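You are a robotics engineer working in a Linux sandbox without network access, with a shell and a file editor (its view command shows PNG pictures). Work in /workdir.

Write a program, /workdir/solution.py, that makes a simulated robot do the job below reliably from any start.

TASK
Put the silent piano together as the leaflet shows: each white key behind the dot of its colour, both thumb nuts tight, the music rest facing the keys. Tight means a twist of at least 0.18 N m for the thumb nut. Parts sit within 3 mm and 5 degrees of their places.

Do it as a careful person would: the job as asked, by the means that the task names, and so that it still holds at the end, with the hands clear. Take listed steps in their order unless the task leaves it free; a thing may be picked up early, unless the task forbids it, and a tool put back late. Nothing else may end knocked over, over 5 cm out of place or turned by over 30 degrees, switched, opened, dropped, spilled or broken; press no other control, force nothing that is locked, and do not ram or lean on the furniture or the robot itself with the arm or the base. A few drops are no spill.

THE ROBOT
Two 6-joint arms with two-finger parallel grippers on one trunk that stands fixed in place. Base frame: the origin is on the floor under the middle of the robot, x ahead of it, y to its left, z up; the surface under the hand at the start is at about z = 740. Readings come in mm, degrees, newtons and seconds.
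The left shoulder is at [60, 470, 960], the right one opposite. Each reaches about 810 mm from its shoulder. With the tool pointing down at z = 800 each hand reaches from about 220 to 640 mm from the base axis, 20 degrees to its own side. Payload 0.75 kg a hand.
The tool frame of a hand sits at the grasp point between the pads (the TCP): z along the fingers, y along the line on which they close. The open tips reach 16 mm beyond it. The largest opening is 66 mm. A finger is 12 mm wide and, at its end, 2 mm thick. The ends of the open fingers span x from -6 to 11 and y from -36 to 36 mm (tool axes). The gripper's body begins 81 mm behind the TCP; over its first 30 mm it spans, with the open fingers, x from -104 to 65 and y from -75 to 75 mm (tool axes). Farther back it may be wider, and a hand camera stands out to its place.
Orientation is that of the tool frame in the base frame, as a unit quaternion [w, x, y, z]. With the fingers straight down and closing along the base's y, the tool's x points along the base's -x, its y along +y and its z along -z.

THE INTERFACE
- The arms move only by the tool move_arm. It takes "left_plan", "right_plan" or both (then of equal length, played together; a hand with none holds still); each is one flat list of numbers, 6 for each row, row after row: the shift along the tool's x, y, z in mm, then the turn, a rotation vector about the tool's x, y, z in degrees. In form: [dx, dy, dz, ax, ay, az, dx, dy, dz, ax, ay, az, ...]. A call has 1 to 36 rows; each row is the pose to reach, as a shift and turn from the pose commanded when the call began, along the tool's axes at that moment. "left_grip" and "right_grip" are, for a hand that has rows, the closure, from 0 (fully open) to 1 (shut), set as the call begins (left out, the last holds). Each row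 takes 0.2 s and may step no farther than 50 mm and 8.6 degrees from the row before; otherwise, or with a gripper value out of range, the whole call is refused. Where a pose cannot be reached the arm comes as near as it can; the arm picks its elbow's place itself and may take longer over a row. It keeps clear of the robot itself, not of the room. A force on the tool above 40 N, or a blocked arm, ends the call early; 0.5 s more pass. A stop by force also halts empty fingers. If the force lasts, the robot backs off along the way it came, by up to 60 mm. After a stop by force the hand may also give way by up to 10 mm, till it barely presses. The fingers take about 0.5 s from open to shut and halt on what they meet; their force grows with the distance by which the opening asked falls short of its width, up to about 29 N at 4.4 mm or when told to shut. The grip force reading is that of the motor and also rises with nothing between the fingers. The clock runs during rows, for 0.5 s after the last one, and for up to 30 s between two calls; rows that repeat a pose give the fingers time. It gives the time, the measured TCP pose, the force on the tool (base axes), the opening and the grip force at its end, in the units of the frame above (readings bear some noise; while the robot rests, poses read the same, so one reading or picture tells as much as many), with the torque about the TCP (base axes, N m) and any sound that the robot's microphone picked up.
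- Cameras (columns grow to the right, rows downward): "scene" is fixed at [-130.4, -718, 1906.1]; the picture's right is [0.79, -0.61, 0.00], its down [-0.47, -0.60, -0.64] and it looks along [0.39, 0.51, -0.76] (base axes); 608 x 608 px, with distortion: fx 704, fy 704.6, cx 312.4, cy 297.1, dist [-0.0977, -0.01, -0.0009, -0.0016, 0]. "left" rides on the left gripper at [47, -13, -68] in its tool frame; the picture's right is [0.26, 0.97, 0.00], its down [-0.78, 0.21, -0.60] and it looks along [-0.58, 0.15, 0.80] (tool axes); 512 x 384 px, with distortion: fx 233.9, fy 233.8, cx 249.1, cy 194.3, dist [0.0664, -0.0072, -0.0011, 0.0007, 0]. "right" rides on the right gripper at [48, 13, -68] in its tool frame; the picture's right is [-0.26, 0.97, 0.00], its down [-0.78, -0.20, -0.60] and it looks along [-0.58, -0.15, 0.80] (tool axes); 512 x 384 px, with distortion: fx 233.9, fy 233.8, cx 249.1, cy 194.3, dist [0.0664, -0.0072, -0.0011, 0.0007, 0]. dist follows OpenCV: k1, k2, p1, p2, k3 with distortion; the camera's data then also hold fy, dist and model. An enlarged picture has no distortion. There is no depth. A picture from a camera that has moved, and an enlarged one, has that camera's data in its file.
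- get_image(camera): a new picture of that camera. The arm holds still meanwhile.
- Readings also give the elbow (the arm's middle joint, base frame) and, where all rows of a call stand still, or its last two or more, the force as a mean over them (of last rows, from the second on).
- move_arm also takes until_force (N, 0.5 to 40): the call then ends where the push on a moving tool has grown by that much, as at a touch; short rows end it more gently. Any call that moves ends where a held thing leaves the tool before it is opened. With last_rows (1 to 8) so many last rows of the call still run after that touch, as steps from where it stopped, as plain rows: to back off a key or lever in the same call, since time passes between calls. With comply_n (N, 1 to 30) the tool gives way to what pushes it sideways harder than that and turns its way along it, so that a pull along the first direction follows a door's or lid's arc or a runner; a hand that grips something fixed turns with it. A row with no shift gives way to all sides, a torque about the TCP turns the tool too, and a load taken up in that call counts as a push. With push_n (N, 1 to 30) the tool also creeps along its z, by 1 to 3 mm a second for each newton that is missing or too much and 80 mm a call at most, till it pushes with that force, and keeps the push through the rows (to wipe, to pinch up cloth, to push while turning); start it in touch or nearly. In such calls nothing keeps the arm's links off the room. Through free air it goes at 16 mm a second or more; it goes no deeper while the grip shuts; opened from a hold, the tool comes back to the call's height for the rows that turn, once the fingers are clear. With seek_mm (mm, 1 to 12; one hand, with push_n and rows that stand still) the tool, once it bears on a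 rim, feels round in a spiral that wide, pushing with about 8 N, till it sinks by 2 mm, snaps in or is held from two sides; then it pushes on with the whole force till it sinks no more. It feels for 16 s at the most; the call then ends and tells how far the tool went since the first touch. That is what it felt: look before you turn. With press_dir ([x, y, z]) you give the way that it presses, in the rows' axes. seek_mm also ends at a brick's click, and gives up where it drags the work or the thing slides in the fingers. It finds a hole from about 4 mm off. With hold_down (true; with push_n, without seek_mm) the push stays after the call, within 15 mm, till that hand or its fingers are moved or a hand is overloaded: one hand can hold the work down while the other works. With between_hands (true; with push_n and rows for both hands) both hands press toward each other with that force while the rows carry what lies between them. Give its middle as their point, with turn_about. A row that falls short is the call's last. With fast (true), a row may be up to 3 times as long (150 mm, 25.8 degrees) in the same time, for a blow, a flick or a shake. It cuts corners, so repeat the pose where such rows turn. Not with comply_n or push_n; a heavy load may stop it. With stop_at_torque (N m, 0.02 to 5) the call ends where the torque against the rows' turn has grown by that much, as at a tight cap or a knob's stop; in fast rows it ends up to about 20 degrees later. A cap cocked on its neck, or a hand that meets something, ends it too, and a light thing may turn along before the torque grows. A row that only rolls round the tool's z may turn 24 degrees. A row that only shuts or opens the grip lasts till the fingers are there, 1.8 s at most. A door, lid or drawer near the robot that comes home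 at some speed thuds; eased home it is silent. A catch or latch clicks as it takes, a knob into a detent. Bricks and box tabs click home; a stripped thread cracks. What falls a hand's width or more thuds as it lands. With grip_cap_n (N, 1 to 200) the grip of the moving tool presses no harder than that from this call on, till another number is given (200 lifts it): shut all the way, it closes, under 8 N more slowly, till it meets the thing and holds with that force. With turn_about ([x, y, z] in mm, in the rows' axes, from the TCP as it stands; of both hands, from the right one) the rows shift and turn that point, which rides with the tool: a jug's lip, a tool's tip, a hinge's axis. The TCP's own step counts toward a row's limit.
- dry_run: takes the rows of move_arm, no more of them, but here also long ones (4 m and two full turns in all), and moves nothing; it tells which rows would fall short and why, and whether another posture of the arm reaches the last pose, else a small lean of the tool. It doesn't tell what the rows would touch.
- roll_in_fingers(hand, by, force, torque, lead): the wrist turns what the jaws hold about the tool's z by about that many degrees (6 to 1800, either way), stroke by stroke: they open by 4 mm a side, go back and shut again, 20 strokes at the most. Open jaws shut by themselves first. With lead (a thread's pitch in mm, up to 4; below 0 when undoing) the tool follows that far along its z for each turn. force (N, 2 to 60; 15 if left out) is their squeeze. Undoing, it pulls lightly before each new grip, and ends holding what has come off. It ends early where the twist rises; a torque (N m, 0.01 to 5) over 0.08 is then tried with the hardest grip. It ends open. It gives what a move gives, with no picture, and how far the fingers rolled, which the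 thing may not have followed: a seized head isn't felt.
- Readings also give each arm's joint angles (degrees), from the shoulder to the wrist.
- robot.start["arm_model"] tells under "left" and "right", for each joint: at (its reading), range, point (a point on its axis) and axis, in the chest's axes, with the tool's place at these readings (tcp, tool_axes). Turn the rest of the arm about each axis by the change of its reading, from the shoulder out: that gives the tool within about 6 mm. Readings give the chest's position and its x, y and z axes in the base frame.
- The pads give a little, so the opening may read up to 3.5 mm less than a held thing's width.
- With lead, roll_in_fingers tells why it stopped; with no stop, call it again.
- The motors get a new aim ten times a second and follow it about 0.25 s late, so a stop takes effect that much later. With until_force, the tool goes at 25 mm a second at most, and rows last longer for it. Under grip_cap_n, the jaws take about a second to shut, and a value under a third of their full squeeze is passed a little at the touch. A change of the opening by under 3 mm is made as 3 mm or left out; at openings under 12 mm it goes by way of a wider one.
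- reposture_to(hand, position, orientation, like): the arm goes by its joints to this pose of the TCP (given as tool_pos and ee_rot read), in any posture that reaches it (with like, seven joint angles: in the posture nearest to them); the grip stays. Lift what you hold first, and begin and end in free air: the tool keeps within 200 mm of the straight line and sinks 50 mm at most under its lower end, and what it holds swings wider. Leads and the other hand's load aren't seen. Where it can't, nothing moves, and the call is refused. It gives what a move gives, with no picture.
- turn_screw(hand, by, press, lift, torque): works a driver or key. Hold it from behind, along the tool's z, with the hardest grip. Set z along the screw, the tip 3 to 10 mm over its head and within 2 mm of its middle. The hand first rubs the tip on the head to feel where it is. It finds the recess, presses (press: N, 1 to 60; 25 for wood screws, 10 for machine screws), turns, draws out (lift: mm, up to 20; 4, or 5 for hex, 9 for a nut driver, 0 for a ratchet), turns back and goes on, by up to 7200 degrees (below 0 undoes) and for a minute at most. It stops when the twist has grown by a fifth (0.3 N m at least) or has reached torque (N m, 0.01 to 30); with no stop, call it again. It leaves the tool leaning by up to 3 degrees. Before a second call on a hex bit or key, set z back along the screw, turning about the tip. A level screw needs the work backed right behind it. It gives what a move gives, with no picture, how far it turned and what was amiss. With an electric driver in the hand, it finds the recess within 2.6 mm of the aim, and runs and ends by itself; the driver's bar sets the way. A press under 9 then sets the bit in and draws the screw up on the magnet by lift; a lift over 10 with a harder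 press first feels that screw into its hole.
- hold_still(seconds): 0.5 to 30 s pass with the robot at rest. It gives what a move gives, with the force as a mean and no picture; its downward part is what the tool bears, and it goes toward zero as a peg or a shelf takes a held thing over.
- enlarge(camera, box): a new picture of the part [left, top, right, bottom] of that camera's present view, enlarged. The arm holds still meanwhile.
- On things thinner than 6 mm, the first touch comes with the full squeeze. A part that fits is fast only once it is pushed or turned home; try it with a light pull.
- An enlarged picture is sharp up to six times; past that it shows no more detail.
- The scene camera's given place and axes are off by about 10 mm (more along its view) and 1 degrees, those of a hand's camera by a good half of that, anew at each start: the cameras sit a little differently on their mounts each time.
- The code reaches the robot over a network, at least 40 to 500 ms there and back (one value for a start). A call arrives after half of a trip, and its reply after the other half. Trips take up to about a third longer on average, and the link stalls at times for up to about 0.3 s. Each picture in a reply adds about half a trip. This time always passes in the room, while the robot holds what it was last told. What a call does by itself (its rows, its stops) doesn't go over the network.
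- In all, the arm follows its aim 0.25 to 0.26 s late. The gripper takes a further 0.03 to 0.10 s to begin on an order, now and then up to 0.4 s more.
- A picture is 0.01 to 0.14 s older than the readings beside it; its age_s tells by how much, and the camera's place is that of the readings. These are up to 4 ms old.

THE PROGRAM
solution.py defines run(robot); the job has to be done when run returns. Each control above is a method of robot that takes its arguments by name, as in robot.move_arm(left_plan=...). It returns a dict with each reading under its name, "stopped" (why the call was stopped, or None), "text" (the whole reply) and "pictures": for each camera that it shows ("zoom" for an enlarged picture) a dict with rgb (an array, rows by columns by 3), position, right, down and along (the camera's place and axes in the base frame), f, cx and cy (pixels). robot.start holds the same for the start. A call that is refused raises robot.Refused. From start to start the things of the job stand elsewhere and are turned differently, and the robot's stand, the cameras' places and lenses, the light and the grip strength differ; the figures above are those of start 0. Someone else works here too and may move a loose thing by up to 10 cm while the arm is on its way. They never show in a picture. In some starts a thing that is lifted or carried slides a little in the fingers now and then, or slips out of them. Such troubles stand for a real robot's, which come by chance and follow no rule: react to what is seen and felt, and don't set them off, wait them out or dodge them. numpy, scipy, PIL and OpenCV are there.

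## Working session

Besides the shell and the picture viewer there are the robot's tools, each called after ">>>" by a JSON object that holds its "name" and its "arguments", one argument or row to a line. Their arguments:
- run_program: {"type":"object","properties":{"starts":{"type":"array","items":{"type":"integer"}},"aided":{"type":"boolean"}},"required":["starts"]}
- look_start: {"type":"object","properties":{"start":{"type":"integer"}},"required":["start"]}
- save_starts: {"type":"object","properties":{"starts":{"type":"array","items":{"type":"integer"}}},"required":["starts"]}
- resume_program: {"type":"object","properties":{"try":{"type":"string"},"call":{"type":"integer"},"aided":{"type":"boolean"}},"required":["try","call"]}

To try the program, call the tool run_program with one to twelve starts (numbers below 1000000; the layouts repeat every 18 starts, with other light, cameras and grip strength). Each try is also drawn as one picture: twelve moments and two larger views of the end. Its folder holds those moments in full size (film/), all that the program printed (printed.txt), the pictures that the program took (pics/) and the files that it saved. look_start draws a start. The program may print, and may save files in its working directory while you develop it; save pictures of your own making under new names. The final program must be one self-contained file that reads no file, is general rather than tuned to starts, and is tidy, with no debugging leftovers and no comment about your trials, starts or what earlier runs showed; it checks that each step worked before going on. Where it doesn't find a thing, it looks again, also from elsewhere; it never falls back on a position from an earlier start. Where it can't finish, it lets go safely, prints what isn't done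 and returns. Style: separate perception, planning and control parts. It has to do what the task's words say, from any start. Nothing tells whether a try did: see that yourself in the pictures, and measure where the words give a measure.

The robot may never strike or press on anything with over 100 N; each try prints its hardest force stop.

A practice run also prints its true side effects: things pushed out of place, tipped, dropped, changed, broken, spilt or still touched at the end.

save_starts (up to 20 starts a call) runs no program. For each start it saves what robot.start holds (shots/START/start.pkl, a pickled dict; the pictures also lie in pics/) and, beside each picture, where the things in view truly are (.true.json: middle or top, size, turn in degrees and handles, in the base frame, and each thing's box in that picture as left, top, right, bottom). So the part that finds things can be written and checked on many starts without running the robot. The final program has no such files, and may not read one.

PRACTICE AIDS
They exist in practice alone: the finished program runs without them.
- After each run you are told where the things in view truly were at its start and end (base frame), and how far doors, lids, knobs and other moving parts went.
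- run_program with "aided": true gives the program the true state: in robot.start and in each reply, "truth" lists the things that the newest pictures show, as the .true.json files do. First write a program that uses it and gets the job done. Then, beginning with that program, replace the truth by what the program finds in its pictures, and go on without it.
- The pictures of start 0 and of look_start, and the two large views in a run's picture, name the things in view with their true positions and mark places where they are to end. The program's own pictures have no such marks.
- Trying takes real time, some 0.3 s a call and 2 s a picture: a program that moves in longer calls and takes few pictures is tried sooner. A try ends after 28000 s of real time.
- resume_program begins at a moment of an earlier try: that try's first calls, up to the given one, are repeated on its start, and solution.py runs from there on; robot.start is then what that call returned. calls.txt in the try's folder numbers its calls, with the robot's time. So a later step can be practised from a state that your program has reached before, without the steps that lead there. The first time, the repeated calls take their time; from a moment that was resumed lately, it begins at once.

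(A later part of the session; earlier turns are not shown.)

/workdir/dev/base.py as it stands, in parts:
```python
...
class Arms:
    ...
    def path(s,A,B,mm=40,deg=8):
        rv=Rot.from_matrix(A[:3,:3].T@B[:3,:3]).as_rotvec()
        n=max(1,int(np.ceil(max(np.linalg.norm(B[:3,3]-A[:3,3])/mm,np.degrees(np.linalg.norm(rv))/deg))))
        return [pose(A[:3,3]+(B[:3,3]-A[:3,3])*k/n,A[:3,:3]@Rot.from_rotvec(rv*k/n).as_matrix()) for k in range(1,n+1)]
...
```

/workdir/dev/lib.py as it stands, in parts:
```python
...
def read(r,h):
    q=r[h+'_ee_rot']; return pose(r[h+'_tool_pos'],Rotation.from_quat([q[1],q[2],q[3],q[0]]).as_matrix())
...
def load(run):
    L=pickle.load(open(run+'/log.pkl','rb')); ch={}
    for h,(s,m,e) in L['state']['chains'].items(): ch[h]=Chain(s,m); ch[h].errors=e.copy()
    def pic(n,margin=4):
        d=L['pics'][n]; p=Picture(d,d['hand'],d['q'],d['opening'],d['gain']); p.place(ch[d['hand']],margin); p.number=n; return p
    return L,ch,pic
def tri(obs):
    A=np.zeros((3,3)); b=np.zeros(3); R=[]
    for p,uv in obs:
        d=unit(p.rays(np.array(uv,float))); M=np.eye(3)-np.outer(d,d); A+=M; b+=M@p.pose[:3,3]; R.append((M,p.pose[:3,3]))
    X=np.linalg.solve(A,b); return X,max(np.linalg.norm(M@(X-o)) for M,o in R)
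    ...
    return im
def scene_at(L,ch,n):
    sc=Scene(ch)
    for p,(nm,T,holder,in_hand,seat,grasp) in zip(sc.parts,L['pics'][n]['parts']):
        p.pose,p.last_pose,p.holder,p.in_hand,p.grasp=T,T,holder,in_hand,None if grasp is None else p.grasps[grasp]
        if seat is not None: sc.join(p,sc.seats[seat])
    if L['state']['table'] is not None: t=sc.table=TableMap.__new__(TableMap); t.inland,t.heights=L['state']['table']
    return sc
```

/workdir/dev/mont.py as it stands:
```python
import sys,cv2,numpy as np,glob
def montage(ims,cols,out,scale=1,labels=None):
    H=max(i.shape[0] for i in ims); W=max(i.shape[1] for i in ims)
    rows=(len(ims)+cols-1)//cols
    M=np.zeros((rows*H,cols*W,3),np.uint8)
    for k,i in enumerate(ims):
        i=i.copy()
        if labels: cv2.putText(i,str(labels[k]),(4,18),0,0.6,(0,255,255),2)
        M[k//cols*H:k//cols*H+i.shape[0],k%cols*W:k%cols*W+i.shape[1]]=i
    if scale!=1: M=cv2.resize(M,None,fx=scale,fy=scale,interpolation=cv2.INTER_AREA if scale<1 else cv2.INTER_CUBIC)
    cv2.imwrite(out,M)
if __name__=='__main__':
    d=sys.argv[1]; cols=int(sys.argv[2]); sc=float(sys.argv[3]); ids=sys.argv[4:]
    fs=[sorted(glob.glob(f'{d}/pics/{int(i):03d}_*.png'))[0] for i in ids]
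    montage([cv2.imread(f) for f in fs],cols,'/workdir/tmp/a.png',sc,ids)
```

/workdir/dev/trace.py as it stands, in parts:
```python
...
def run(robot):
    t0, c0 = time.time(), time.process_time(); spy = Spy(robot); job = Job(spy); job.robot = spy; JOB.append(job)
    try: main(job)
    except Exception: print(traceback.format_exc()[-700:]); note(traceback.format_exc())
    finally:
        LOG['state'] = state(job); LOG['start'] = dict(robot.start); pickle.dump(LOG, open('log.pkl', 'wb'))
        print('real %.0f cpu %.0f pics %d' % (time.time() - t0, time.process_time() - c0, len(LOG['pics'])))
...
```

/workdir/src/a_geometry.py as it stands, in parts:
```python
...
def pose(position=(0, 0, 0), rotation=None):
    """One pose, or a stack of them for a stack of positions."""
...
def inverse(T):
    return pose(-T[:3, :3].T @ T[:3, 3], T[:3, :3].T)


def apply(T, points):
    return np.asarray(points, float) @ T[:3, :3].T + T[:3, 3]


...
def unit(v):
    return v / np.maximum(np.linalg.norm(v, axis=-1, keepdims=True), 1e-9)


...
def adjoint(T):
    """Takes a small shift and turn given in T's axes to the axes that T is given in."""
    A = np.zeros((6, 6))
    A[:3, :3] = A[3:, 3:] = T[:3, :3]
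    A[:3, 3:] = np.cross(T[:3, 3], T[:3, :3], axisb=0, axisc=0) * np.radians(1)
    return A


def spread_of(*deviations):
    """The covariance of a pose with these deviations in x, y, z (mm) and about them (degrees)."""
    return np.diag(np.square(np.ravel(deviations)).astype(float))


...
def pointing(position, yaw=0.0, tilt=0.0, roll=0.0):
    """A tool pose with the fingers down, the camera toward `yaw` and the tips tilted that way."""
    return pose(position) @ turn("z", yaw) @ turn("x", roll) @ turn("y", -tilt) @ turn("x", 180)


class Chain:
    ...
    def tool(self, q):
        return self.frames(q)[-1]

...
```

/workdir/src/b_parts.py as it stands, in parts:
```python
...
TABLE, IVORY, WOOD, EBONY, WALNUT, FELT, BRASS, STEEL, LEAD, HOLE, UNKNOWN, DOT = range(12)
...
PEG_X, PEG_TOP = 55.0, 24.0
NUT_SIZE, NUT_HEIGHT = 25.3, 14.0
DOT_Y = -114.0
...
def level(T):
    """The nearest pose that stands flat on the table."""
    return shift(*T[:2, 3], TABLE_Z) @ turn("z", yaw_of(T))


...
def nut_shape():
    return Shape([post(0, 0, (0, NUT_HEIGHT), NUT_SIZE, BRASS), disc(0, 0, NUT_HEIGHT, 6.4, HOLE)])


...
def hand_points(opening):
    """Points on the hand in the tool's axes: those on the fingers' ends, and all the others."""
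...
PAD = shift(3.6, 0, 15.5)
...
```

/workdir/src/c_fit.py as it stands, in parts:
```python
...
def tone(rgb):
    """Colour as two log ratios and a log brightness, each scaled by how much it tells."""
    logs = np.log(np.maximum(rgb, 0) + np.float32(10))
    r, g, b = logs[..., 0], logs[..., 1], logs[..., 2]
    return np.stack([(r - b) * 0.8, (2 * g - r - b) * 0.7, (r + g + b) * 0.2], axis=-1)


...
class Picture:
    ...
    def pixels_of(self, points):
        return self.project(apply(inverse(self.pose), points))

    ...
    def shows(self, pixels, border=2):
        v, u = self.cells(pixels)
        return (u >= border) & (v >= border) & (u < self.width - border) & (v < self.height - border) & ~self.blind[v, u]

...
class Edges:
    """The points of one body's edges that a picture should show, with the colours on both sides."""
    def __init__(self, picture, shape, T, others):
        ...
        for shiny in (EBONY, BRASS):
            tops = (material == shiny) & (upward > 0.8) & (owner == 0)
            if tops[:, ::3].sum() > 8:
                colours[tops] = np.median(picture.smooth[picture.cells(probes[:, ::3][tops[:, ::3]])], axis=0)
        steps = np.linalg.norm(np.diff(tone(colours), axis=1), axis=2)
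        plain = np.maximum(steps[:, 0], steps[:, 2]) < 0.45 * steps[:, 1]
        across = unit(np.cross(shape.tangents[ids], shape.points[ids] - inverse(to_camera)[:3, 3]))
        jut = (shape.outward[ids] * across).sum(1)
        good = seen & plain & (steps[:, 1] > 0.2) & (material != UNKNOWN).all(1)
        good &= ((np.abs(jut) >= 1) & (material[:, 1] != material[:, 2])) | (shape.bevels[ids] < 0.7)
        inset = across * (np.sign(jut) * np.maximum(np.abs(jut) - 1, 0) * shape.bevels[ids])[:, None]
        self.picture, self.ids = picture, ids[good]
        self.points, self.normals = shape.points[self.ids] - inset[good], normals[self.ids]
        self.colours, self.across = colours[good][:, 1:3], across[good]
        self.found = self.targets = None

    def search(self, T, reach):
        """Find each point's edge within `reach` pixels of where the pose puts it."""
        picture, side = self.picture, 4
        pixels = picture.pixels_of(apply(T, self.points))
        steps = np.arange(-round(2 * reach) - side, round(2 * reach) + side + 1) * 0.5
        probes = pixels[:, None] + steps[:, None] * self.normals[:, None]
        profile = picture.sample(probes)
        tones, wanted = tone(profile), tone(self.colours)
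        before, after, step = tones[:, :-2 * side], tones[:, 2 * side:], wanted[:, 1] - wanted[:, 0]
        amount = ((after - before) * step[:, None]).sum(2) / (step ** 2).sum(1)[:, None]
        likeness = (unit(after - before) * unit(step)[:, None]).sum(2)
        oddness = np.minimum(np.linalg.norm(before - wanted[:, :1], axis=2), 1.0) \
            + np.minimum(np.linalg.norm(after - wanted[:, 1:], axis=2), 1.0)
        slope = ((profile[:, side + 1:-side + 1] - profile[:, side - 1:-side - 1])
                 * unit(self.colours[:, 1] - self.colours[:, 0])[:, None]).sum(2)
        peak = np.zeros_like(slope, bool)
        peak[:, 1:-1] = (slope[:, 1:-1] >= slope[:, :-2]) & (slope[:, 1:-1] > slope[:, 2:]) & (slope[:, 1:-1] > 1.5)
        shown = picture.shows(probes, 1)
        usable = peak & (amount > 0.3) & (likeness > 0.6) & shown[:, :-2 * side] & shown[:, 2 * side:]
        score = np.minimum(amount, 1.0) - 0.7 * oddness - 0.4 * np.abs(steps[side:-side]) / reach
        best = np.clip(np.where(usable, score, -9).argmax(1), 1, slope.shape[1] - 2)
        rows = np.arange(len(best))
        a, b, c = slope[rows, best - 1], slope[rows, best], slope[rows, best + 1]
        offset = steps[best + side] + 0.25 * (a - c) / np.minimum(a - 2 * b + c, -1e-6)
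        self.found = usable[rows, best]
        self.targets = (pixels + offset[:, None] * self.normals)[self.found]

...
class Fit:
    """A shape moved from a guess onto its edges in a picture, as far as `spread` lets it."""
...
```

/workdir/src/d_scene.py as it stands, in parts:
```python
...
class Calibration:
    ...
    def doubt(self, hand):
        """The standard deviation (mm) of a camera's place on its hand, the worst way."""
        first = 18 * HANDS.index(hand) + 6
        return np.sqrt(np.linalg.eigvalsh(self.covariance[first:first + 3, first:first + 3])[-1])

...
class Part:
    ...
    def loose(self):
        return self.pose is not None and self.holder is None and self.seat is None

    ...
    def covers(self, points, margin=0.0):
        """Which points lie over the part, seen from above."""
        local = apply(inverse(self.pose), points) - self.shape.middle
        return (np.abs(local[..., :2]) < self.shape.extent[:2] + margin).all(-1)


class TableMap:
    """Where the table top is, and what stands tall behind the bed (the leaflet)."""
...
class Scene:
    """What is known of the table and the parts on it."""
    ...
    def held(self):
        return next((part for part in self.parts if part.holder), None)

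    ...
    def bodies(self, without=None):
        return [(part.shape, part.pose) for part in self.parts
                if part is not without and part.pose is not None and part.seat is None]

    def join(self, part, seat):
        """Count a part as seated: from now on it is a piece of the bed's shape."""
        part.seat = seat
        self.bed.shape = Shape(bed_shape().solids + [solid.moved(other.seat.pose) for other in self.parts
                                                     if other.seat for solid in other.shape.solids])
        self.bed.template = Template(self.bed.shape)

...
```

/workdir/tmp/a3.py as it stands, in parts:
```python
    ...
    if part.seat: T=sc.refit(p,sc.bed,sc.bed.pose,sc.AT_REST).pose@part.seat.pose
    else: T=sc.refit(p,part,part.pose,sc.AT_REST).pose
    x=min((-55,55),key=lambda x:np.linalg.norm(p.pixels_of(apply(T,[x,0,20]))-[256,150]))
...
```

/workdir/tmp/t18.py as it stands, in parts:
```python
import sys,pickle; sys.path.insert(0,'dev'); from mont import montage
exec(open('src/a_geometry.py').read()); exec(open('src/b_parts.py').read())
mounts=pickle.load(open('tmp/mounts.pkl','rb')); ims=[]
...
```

View /workdir/tmp/v.png

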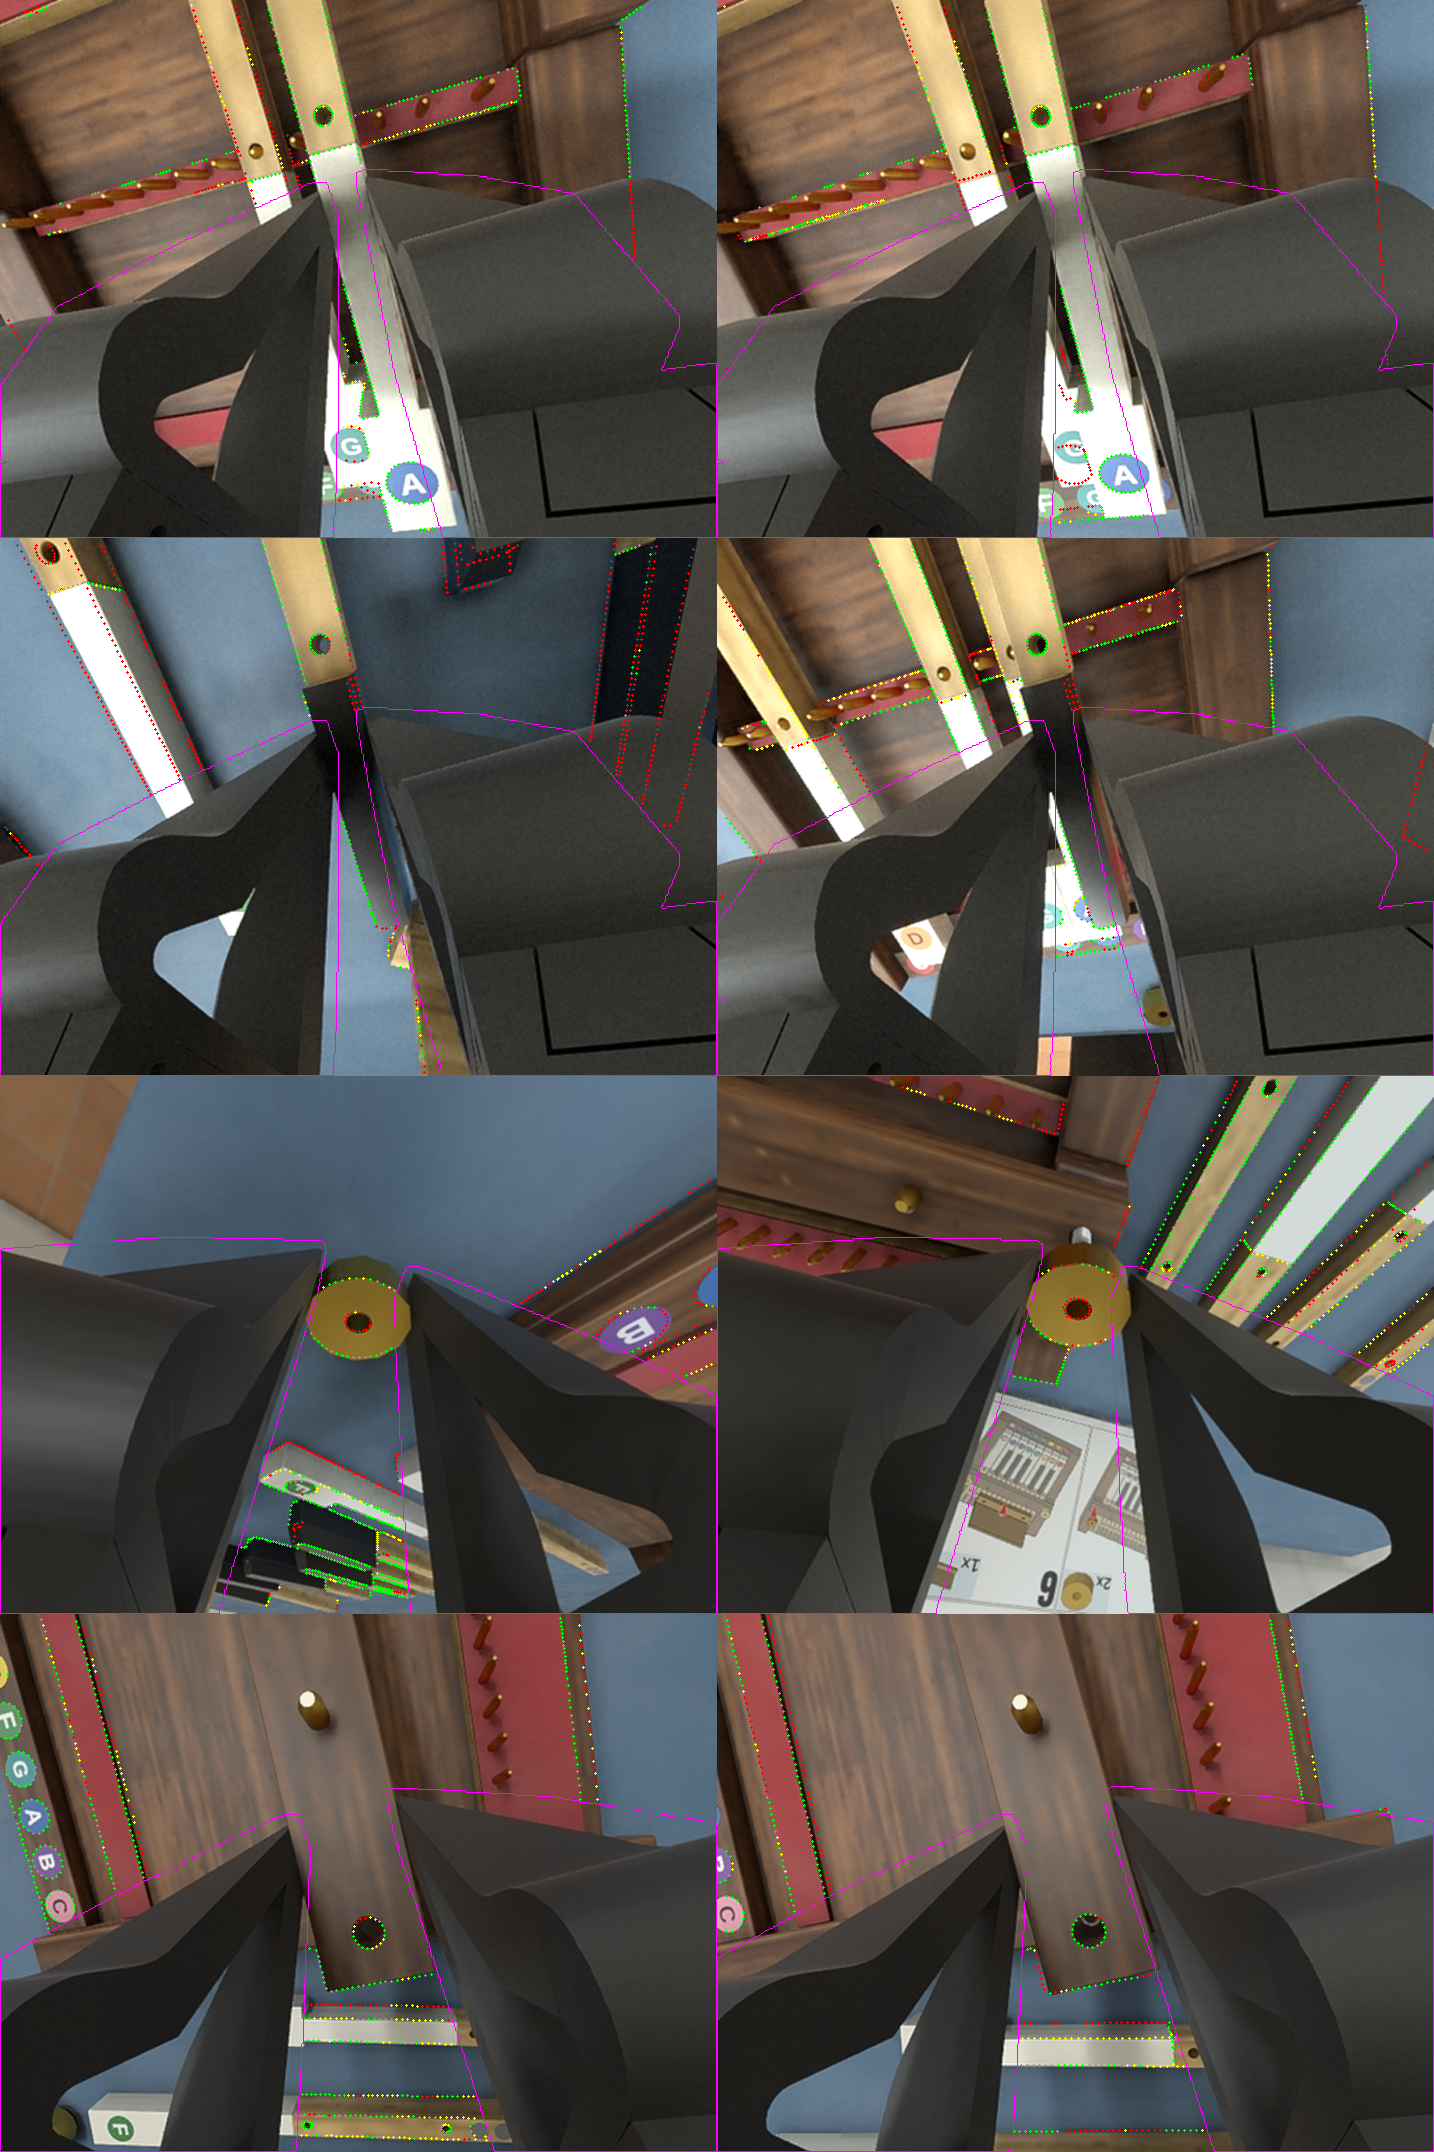

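```bash
cd /workdir; sed -i 's/else: T=sc.refit(p,part,part.pose,sc.AT_REST).pose/else: T=Fit(p,part.shape,part.pose,sc.AT_REST,sc.bodies(part)).pose; big.append(overlay(p,[(part.shape,T)],1.56)[:600,:800])/; s/^ims=\[\]/ims=[]; big=[]/' tmp/a3.py; sed -i "s|^cv2.imwrite.*|big=[np.pad(b,((0,600-b.shape[0]),(0,800-b.shape[1]),(0,0))) for b in big]; cv2.imwrite('tmp/v.png',np.vstack([np.hstack(ims[:4]),np.hstack(ims[4:]),np.hstack([big[0],big[2]])]))|" tmp/a3.py; rm tmp/v.png; python3 tmp/a3.py
```

```text
Traceback (most recent call last):
  File "/workdir/tmp/a3.py", line 23, in <module>
    print(s,[(x['name'][:9],x.get('middle',x.get('top'))[:2],x.get('turn')) for x in t if any(w in x['name'] for w in ('rail','rest','nut','bed'))])
                            ~~~~~~~~~~~~~~~~~~~~~~~~~~~~^^^^
TypeError: 'NoneType' object is not subscriptable
```

View /workdir/tmp/v.png

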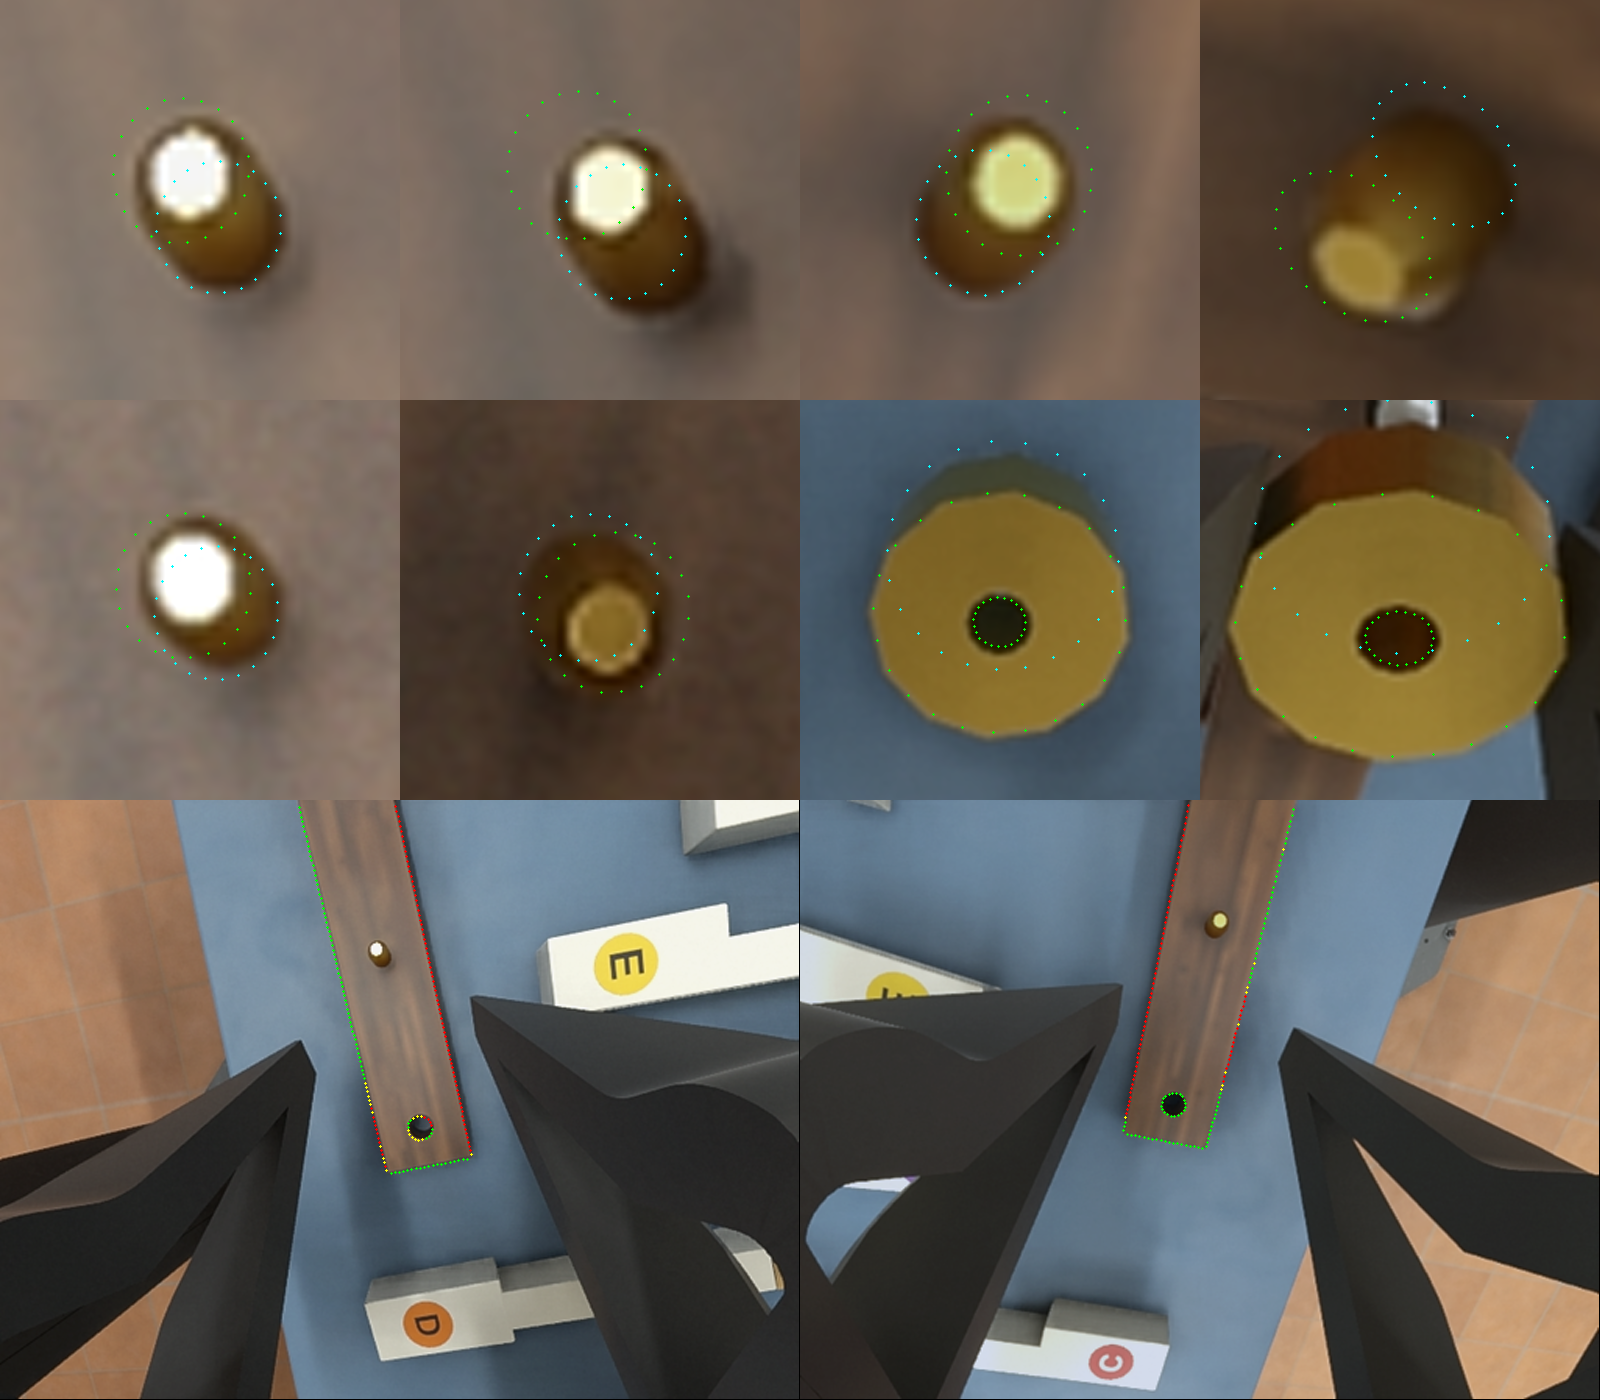

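```bash
cd /workdir; python3 - <<'E'
import json,glob
for s in range(18):
    t=json.load(open(glob.glob('shots/%d/pics/*scene.true.json'%s)[0])); t=t if isinstance(t,list) else t.get('things',t)
    if s==0: print([x for x in t if any(w in x['name'] for w in ('rail','nut','stud'))])
    print(s,[(x['name'][4:8],[round(v) for v in x['middle_mm'][:2]],round(x.get('turn_deg',0))) if 'middle_mm' in x else x.keys() for x in t if any(w in x['name'] for w in ('rail','rest','nut','bed'))][:4] if s<1 else '')
E
cat > tmp/reg.py <<'E'
exec(open('/workdir/dev/lib.py').read())
import re
from collections import defaultdict
R=defaultdict(list); pat=sys.argv[1] if len(sys.argv)>1 else '01[012]'
for f in sorted(glob.glob('runs/%s_*/notes.txt'%pat)):
    t=open(f).read(); run=os.path.dirname(f); L,ch,pic=load(run)
    looks={int(m) for m in re.findall(r'look \w+ pic (\d+)',t)}
    for n,d in enumerate(L['pics']):
        if n in looks or n<2 or d['f']>300: continue
        sc=scene_at(L,ch,n); p=pic(n); tool=ch[p.hand].tool(p.q); P=sc.held(); todo=[]
        if P: 
            A=adjoint(inverse(P.in_hand)@PAD); P.pose=tool@P.in_hand; todo.append((P,P.pose,A@sc.IN_FINGERS@A.T,'held'))
        else:
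            c=[q for q in sc.parts[1:] if q.loose() and q.pose[2,3]<745 and q.covers(tool[:3,3],25)]
            if c: P=min(c,key=lambda q:np.abs(apply(inverse(q.pose),apply(tool@PAD,[0,0,0]))[1 if q.kind in('rail','rest') else 0])); todo.append((P,level(P.pose),sc.AT_REST,'lying'))
        if sc.bed.pose is not None and sc.bed.covers(tool[:3,3],5): todo.append((sc.bed,level(sc.bed.pose),sc.AT_REST,''))
        for P,g,S,tag in todo:
            fit=Fit(p,P.shape,g,S,sc.bodies(P),None,(8.,4.,2.,1.5)); R[P.kind,tag].append((fit.count,fit.share,fit.doubt(),run[5:],n))
for k,v in sorted(R.items()):
    a=np.array([x[:3] for x in v]); print(k,len(v),'mean',a.mean(0),'worst',[(x[3],x[4],x[0],round(x[1],2)) for x in sorted(v,key=lambda x:x[1])[:3]])
E
time python3 tmp/reg.py
```

```text
[{'name': 'key rail', 'centre': [228.0, 420.0, 752.0], 'size': [244.0, 28.0, 24.0], 'yaw': 82.0, 'tilt': 0, 'foot_top_z': [740.0, 763.0], 'box': [109, 213, 158, 288]}]
0 [dict_keys(['name', 'centre', 'size', 'yaw', 'tilt', 'foot_top_z', 'box']), dict_keys(['name', 'centre', 'size', 'yaw', 'tilt', 'foot_top_z', 'box']), dict_keys(['name', 'centre', 'size', 'yaw', 'tilt', 'foot_top_z', 'box'])]
1 
2 
3 
4 
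5 
6 
7 
8 
9 
10 
11 
12 
13 
14 
15 
16 
17 
('bed', '') 103 mean [268.61   0.82   0.22] worst [('011_start0', 16, 182, np.float64(0.5)), ('010_start0', 38, 192, np.float64(0.51)), ('012_start0', 12, 220, np.float64(0.58))]
('black', 'held') 10 mean [72.6   0.62  0.37] worst [('012_start0', 29, 48, np.float64(0.45)), ('012_start0', 28, 49, np.float64(0.5)), ('010_start7', 32, 73, np.float64(0.57))]
('black', 'lying') 7 mean [101.86   0.96   0.19] worst [('010_start7', 31, 88, np.float64(0.84)), ('010_start7', 28, 101, np.float64(0.96)), ('010_start7', 34, 106, np.float64(0.97))]
('nut', 'held') 5 mean [23.4   0.51  1.24] worst [('012_start7', 13, 22, np.float64(0.46)), ('012_start7', 14, 22, np.float64(0.46)), ('012_start7', 15, 23, np.float64(0.48))]
('nut', 'lying') 3 mean [52.    0.79  0.39] worst [('012_start7', 8, 51, np.float64(0.77)), ('012_start7', 11, 52, np.float64(0.79)), ('012_start7', 10, 53, np.float64(0.8))]
('rail', 'held') 25 mean [40.72  0.78  1.06] worst [('012_start9', 5, 33, np.float64(0.6)), ('012_start9', 11, 28, np.float64(0.64)), ('012_start9', 6, 34, np.float64(0.67))]
('rail', 'lying') 10 mean [133.6    0.66   0.36] worst [('011_start9', 2, 98, np.float64(0.5)), ('012_start9', 2, 99, np.float64(0.51)), ('012_start7', 2, 90, np.float64(0.51))]
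('white', 'held') 70 mean [164.79   0.93   0.26] worst [('010_start3', 32, 0, np.float64(0.0)), ('010_start3', 28, 125, np.float64(0.79)), ('010_start3', 27, 126, np.float64(0.79))]
('white', 'lying') 15 mean [202.2    0.97   0.15] worst [('012_start0', 20, 270, np.float64(0.95)), ('010_start7', 16, 194, np.float64(0.96)), ('011_start0', 21, 279, np.float64(0.96))]
real	1m36.363s
user	1m36.079s
sys	0m0.232s
```

```bash
cd /workdir; python3 - <<'E'
s=open('dev/lib.py').read()
a=s.index('def scene_at'); 
s=s[:a]+'''_SC=[]; _BED={}
def scene_at(L,ch,n,fresh=False):
    if not _SC or fresh: _SC[:]=[Scene(ch)]
    sc=_SC[0]; sc.chains=ch; rows=L['pics'][n]['parts'] if n is not None else L['state']['parts']
    for p,(nm,T,holder,in_hand,seat,grasp) in zip(sc.parts,rows):
        p.pose,p.last_pose,p.holder,p.in_hand,p.grasp=T,T,holder,in_hand,None if grasp is None or grasp>=len(p.grasps) else p.grasps[grasp]
        p.seat=None if seat is None else sc.seats[seat]
    key=tuple(r[4] for r in rows)
    if key not in _BED: sc.join(sc.bed,None); _BED[key]=(sc.bed.shape,sc.bed.template)
    sc.bed.shape,sc.bed.template=_BED[key]
    if L['state']['table'] is not None: t=sc.table=TableMap.__new__(TableMap); t.inland,t.heights=L['state']['table']
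    return sc
'''
open('dev/lib.py','w').write(s)
E
sed -i 's/round(x\[1\],2)/float(round(x[1],2))/' tmp/reg.py
cat > tmp/a2.py <<'E'
exec(open('/workdir/dev/lib.py').read())
L,ch,pic=load('runs/012_start0'); n=28
sc=scene_at(L,ch,n); p=pic(n); P=sc.held(); T=ch[p.hand].tool(p.q)@P.in_hand
q=apply(T,[[0,-8,26],[0,-8,15]]); u=p.pixels_of(q); print(u,p.shows(u),p.shows(u+[0,3]))
for v in range(-8,9): print(v,p.smooth[int(u[0,1])+v,int(u[0,0])],end=' | ')
e=Edges(p,P.shape,T,sc.bodies(P)); print(np.unique(np.round(e.points[:,[0,2]]),axis=0,return_counts=True))
print(P.shape.points[np.isclose(P.shape.points[:,1],-8)&(P.shape.points[:,2]>25)])
L,ch,pic=load('runs/012_start7'); n=13
sc=scene_at(L,ch,n); p=pic(n); P=sc.held(); T=ch[p.hand].tool(p.q)@P.in_hand
u=p.pixels_of(apply(T,[0,0,14]))
for v in range(-12,13,2): print(v,p.smooth[int(u[1])+v,int(u[0])],end=' | ')
e=Edges(p,P.shape,T,sc.bodies(P)); h=np.linalg.norm(e.points[:,:2],axis=1)<5; print(e.colours[h][:3])
E
python3 tmp/a2.py
```

```text
[[230.47 103.41]
 [234.92 100.39]] [ True  True] [ True  True]
-8 [169.22 143.28  95.7 ] | -7 [165.9  139.96  93.34] | -6 [161.19 135.28  90.38] | -5 [156.36 130.97  87.22] | -4 [152.86 128.04  85.12] | -3 [146.16 122.    79.92] | -2 [137.45 114.2   73.06] | -1 [134.2 113.   74.9] | 0 [115.42  98.66  68.  ] | 1 [76.84 65.67 45.85] | 2 [53.21 46.8  36.06] | 3 [46.97 43.66 37.54] | 4 [46.69 44.25 39.37] | 5 [47.8  44.84 39.92] | 6 [47.87 44.53 39.85] | 7 [47.36 44.84 40.4 ] | 8 [47.4  45.87 41.3 ] | (array([[-6., 15.],
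       [-5., 26.],
       [-4., 26.],
       [-2., 15.],
       [-2., 26.],
       [-1., 15.],
       [-1., 26.],
       [-0., 15.],
       [ 1., 15.],
       [ 1., 26.],
       [ 2., 15.],
       [ 5., 15.],
       [ 5., 26.],
       [ 6., 15.]]), array([ 1, 31,  1,  5,  1,  4,  1,  2,  4,  1,  5,  6,  5, 25]))
[[-3.64 -8.   26.  ]
 [-2.19 -8.   26.  ]
 [-0.73 -8.   26.  ]
 [ 0.73 -8.   26.  ]
 [ 2.19 -8.   26.  ]
 [ 3.64 -8.   26.  ]]
-12 [133.29 109.06  42.56] | -10 [135.71 111.07  43.55] | -8 [137.89 113.06  47.62] | -6 [104.66  81.71  32.74] | -4 [51.25 28.42  1.93] | -2 [48.25 24.65  3.22] | 0 [47.65 24.25  2.45] | 2 [49.2  26.02  3.27] | 4 [52.51 28.51  4.75] | 6 [51.81 28.2   2.29] | 8 [84.4  61.03 18.61] | 10 [149.81 124.69  57.07] | 12 [153.81 127.11  51.66] | [[[142.92 117.47  49.28]
  [ 30.    22.    15.  ]]

 [[142.92 117.47  49.28]
  [ 30.    22.    15.  ]]

 [[142.92 117.47  49.28]
  [ 30.    22.    15.  ]]]
```

```bash
cd /workdir; cp src/c_fit.py tmp/c_fit_old.py; python3 - <<'E'
s=open('src/c_fit.py').read()
s=s.replace("""        tones, wanted = tone(profile), tone(self.colours)
""","""        weights = self.weights()[:, None]
        tones, wanted = tone(profile) * weights, tone(self.colours) * weights
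""")
s=s.replace("""unit(self.colours[:, 1] - self.colours[:, 0])[:, None]).sum(2)""","""unit(profile[:, 2 * side:] - profile[:, :-2 * side])).sum(2)""")
s=s.replace("""    def search(self, T, reach):
""","""    def weights(self):
        \"\"\"How much each channel of tone counts: hue tells little in the dark, and brightness little in shadows.\"\"\"
        hue = np.clip((self.colours.mean(2).min(1) - 15) / 50, 0.1, 1.0)
        hue_step = hue * np.linalg.norm(np.diff(tone(self.colours), axis=1)[:, 0, :2], axis=1)
        return np.c_[hue, hue, np.maximum(1 / (1 + (hue_step / 0.4) ** 2), 0.4)]

    def search(self, T, reach):
""")
s=s.replace("""(material != UNKNOWN).all(1)
""","""(material != UNKNOWN).all(1) & (material[:, 1:3] != EBONY).any(1)
""")
open('src/c_fit.py','w').write(s)
s=open('src/b_parts.py').read()
s=s.replace("NUT_SIZE, NUT_HEIGHT = 25.3, 14.0","NUT_SIZE, NUT_HEIGHT = 25.7, 12.0").replace("NUT_HEIGHT, 6.4, HOLE","NUT_HEIGHT, 6.2, HOLE")
open('src/b_parts.py','w').write(s)
E
time python3 tmp/reg.py
```

```text
('bed', '') 103 mean [283.37   0.86   0.21] worst [('011_start0', 16, 221, 0.59), ('011_start9', 6, 116, 0.6), ('012_start0', 15, 185, 0.6)]
('black', 'held') 10 mean [75.4   0.78  0.39] worst [('012_start0', 29, 48, 0.54), ('012_start0', 28, 60, 0.67), ('010_start7', 29, 89, 0.71)]
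('black', 'lying') 7 mean [100.71   0.95   0.19] worst [('010_start7', 31, 87, 0.83), ('010_start7', 28, 99, 0.94), ('010_start9', 37, 104, 0.95)]
('nut', 'held') 5 mean [46.    0.94  1.1 ] worst [('012_start7', 14, 44, 0.9), ('012_start7', 12, 46, 0.92), ('012_start7', 13, 46, 0.94)]
('nut', 'lying') 3 mean [52.    0.77  0.4 ] worst [('012_start7', 10, 52, 0.76), ('012_start7', 8, 52, 0.78), ('012_start7', 11, 52, 0.78)]
('rail', 'held') 25 mean [43.12  0.8   1.02] worst [('012_start9', 19, 27, 0.63), ('012_start9', 10, 28, 0.64), ('012_start9', 15, 28, 0.64)]
('rail', 'lying') 10 mean [190.8    0.96   0.29] worst [('012_start3', 3, 256, 0.7), ('011_start9', 2, 187, 0.95), ('012_start3', 2, 184, 0.95)]
('white', 'held') 70 mean [164.63   0.93   0.26] worst [('010_start3', 32, 1, 0.01), ('010_start3', 27, 125, 0.79), ('010_start3', 28, 125, 0.79)]
('white', 'lying') 15 mean [205.33   0.99   0.15] worst [('010_start7', 16, 195, 0.97), ('010_start0', 33, 189, 0.98), ('011_start0', 8, 189, 0.98)]
real	0m30.847s
user	0m30.611s
sys	0m0.223s
```

```bash
cd /workdir; cat > tmp/a2.py <<'E'
exec(open('/workdir/dev/lib.py').read())
import re
B=pickle.load(open('runs/012_start3/body.pkl','rb')); D=[]
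for o,x,y,yaw,tilt,t in B:
    if 'joint' in t: continue
    if 'body' in t: D.append((x,yaw,tilt,850-7*(int(re.search(r'short: row (\d+)',t).group(1))-1)+float(re.search(r'short by ([\d.]+)',t).group(1))))
    else: D.append((x,yaw,tilt,752))
D=np.array(D); pts=np.concatenate(hand_points(41)); res=[]
W=np.array([apply(pointing((x,0,0),yaw,tilt),pts) for x,yaw,tilt,_ in D])
for X0 in range(130,200,4):
  for slope in (1,1.5,2,3,8):
    for H in range(790,850,4):
        h=np.clip(H-np.maximum(W[...,0]-X0,0)*slope,0,None); zmin=np.maximum((h-W[...,2]).max(1),752); e=zmin-D[:,3]
        res.append((np.abs(e).mean()+3*np.maximum(-e,0).mean()+.2*np.maximum(-e,0).max(),X0,slope,H,e.min(),e.max()))
print(np.array(sorted(res)[:8]))
# nut height from many views
for run in ('010_start0','010_start3','010_start7','010_start9'):
    L,ch,pic=load('runs/'+run); t=open('runs/'+run+'/notes.txt').read(); looks=[int(m) for m in re.findall(r'look \w+ pic (\d+)',t)]
    looks=[n for n in looks if n<18]; sc=scene_at(L,ch,max(looks)+1)
    for P in sc.parts[15:17]:
        if P.pose is None: continue
        obs=[]; ds=[]
        for n in looks:
            p=pic(n,8); fit=Fit(p,P.shape,P.pose,spread_of(3,3,.01,.01,.01,.01),sc.bodies(P))
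            if fit.share>.7 and fit.count>20: obs.append((p,p.pixels_of(apply(fit.pose,[0,0,NUT_HEIGHT]))))
        if len(obs)>2: X,e=tri(obs); print(run,len(obs),X,'%.2f'%e)
E
python3 tmp/a2.py
```

```text
[[  5.49 182.     8.   834.    -2.03  70.5 ]
 [  6.49 182.     8.   830.    -6.03  66.5 ]
 [  6.88 178.     8.   838.   -10.    49.01]
 [  6.94 182.     8.   838.     0.    74.5 ]
 [  7.12 182.     3.   834.    -1.39  83.69]
 [  7.47 178.     3.   838.    -3.5   75.69]
 [  7.57 178.     3.   834.    -7.5   71.69]
 [  7.67 178.     8.   842.    -6.    53.01]]
010_start0 4 [227.94 -21.19 753.84] 0.36
010_start3 3 [ 268.09 -233.38  754.01] 0.46
010_start3 3 [ 225.56 -325.89  753.64] 0.46
010_start7 3 [ 331.53 -119.88  752.72] 0.33
```

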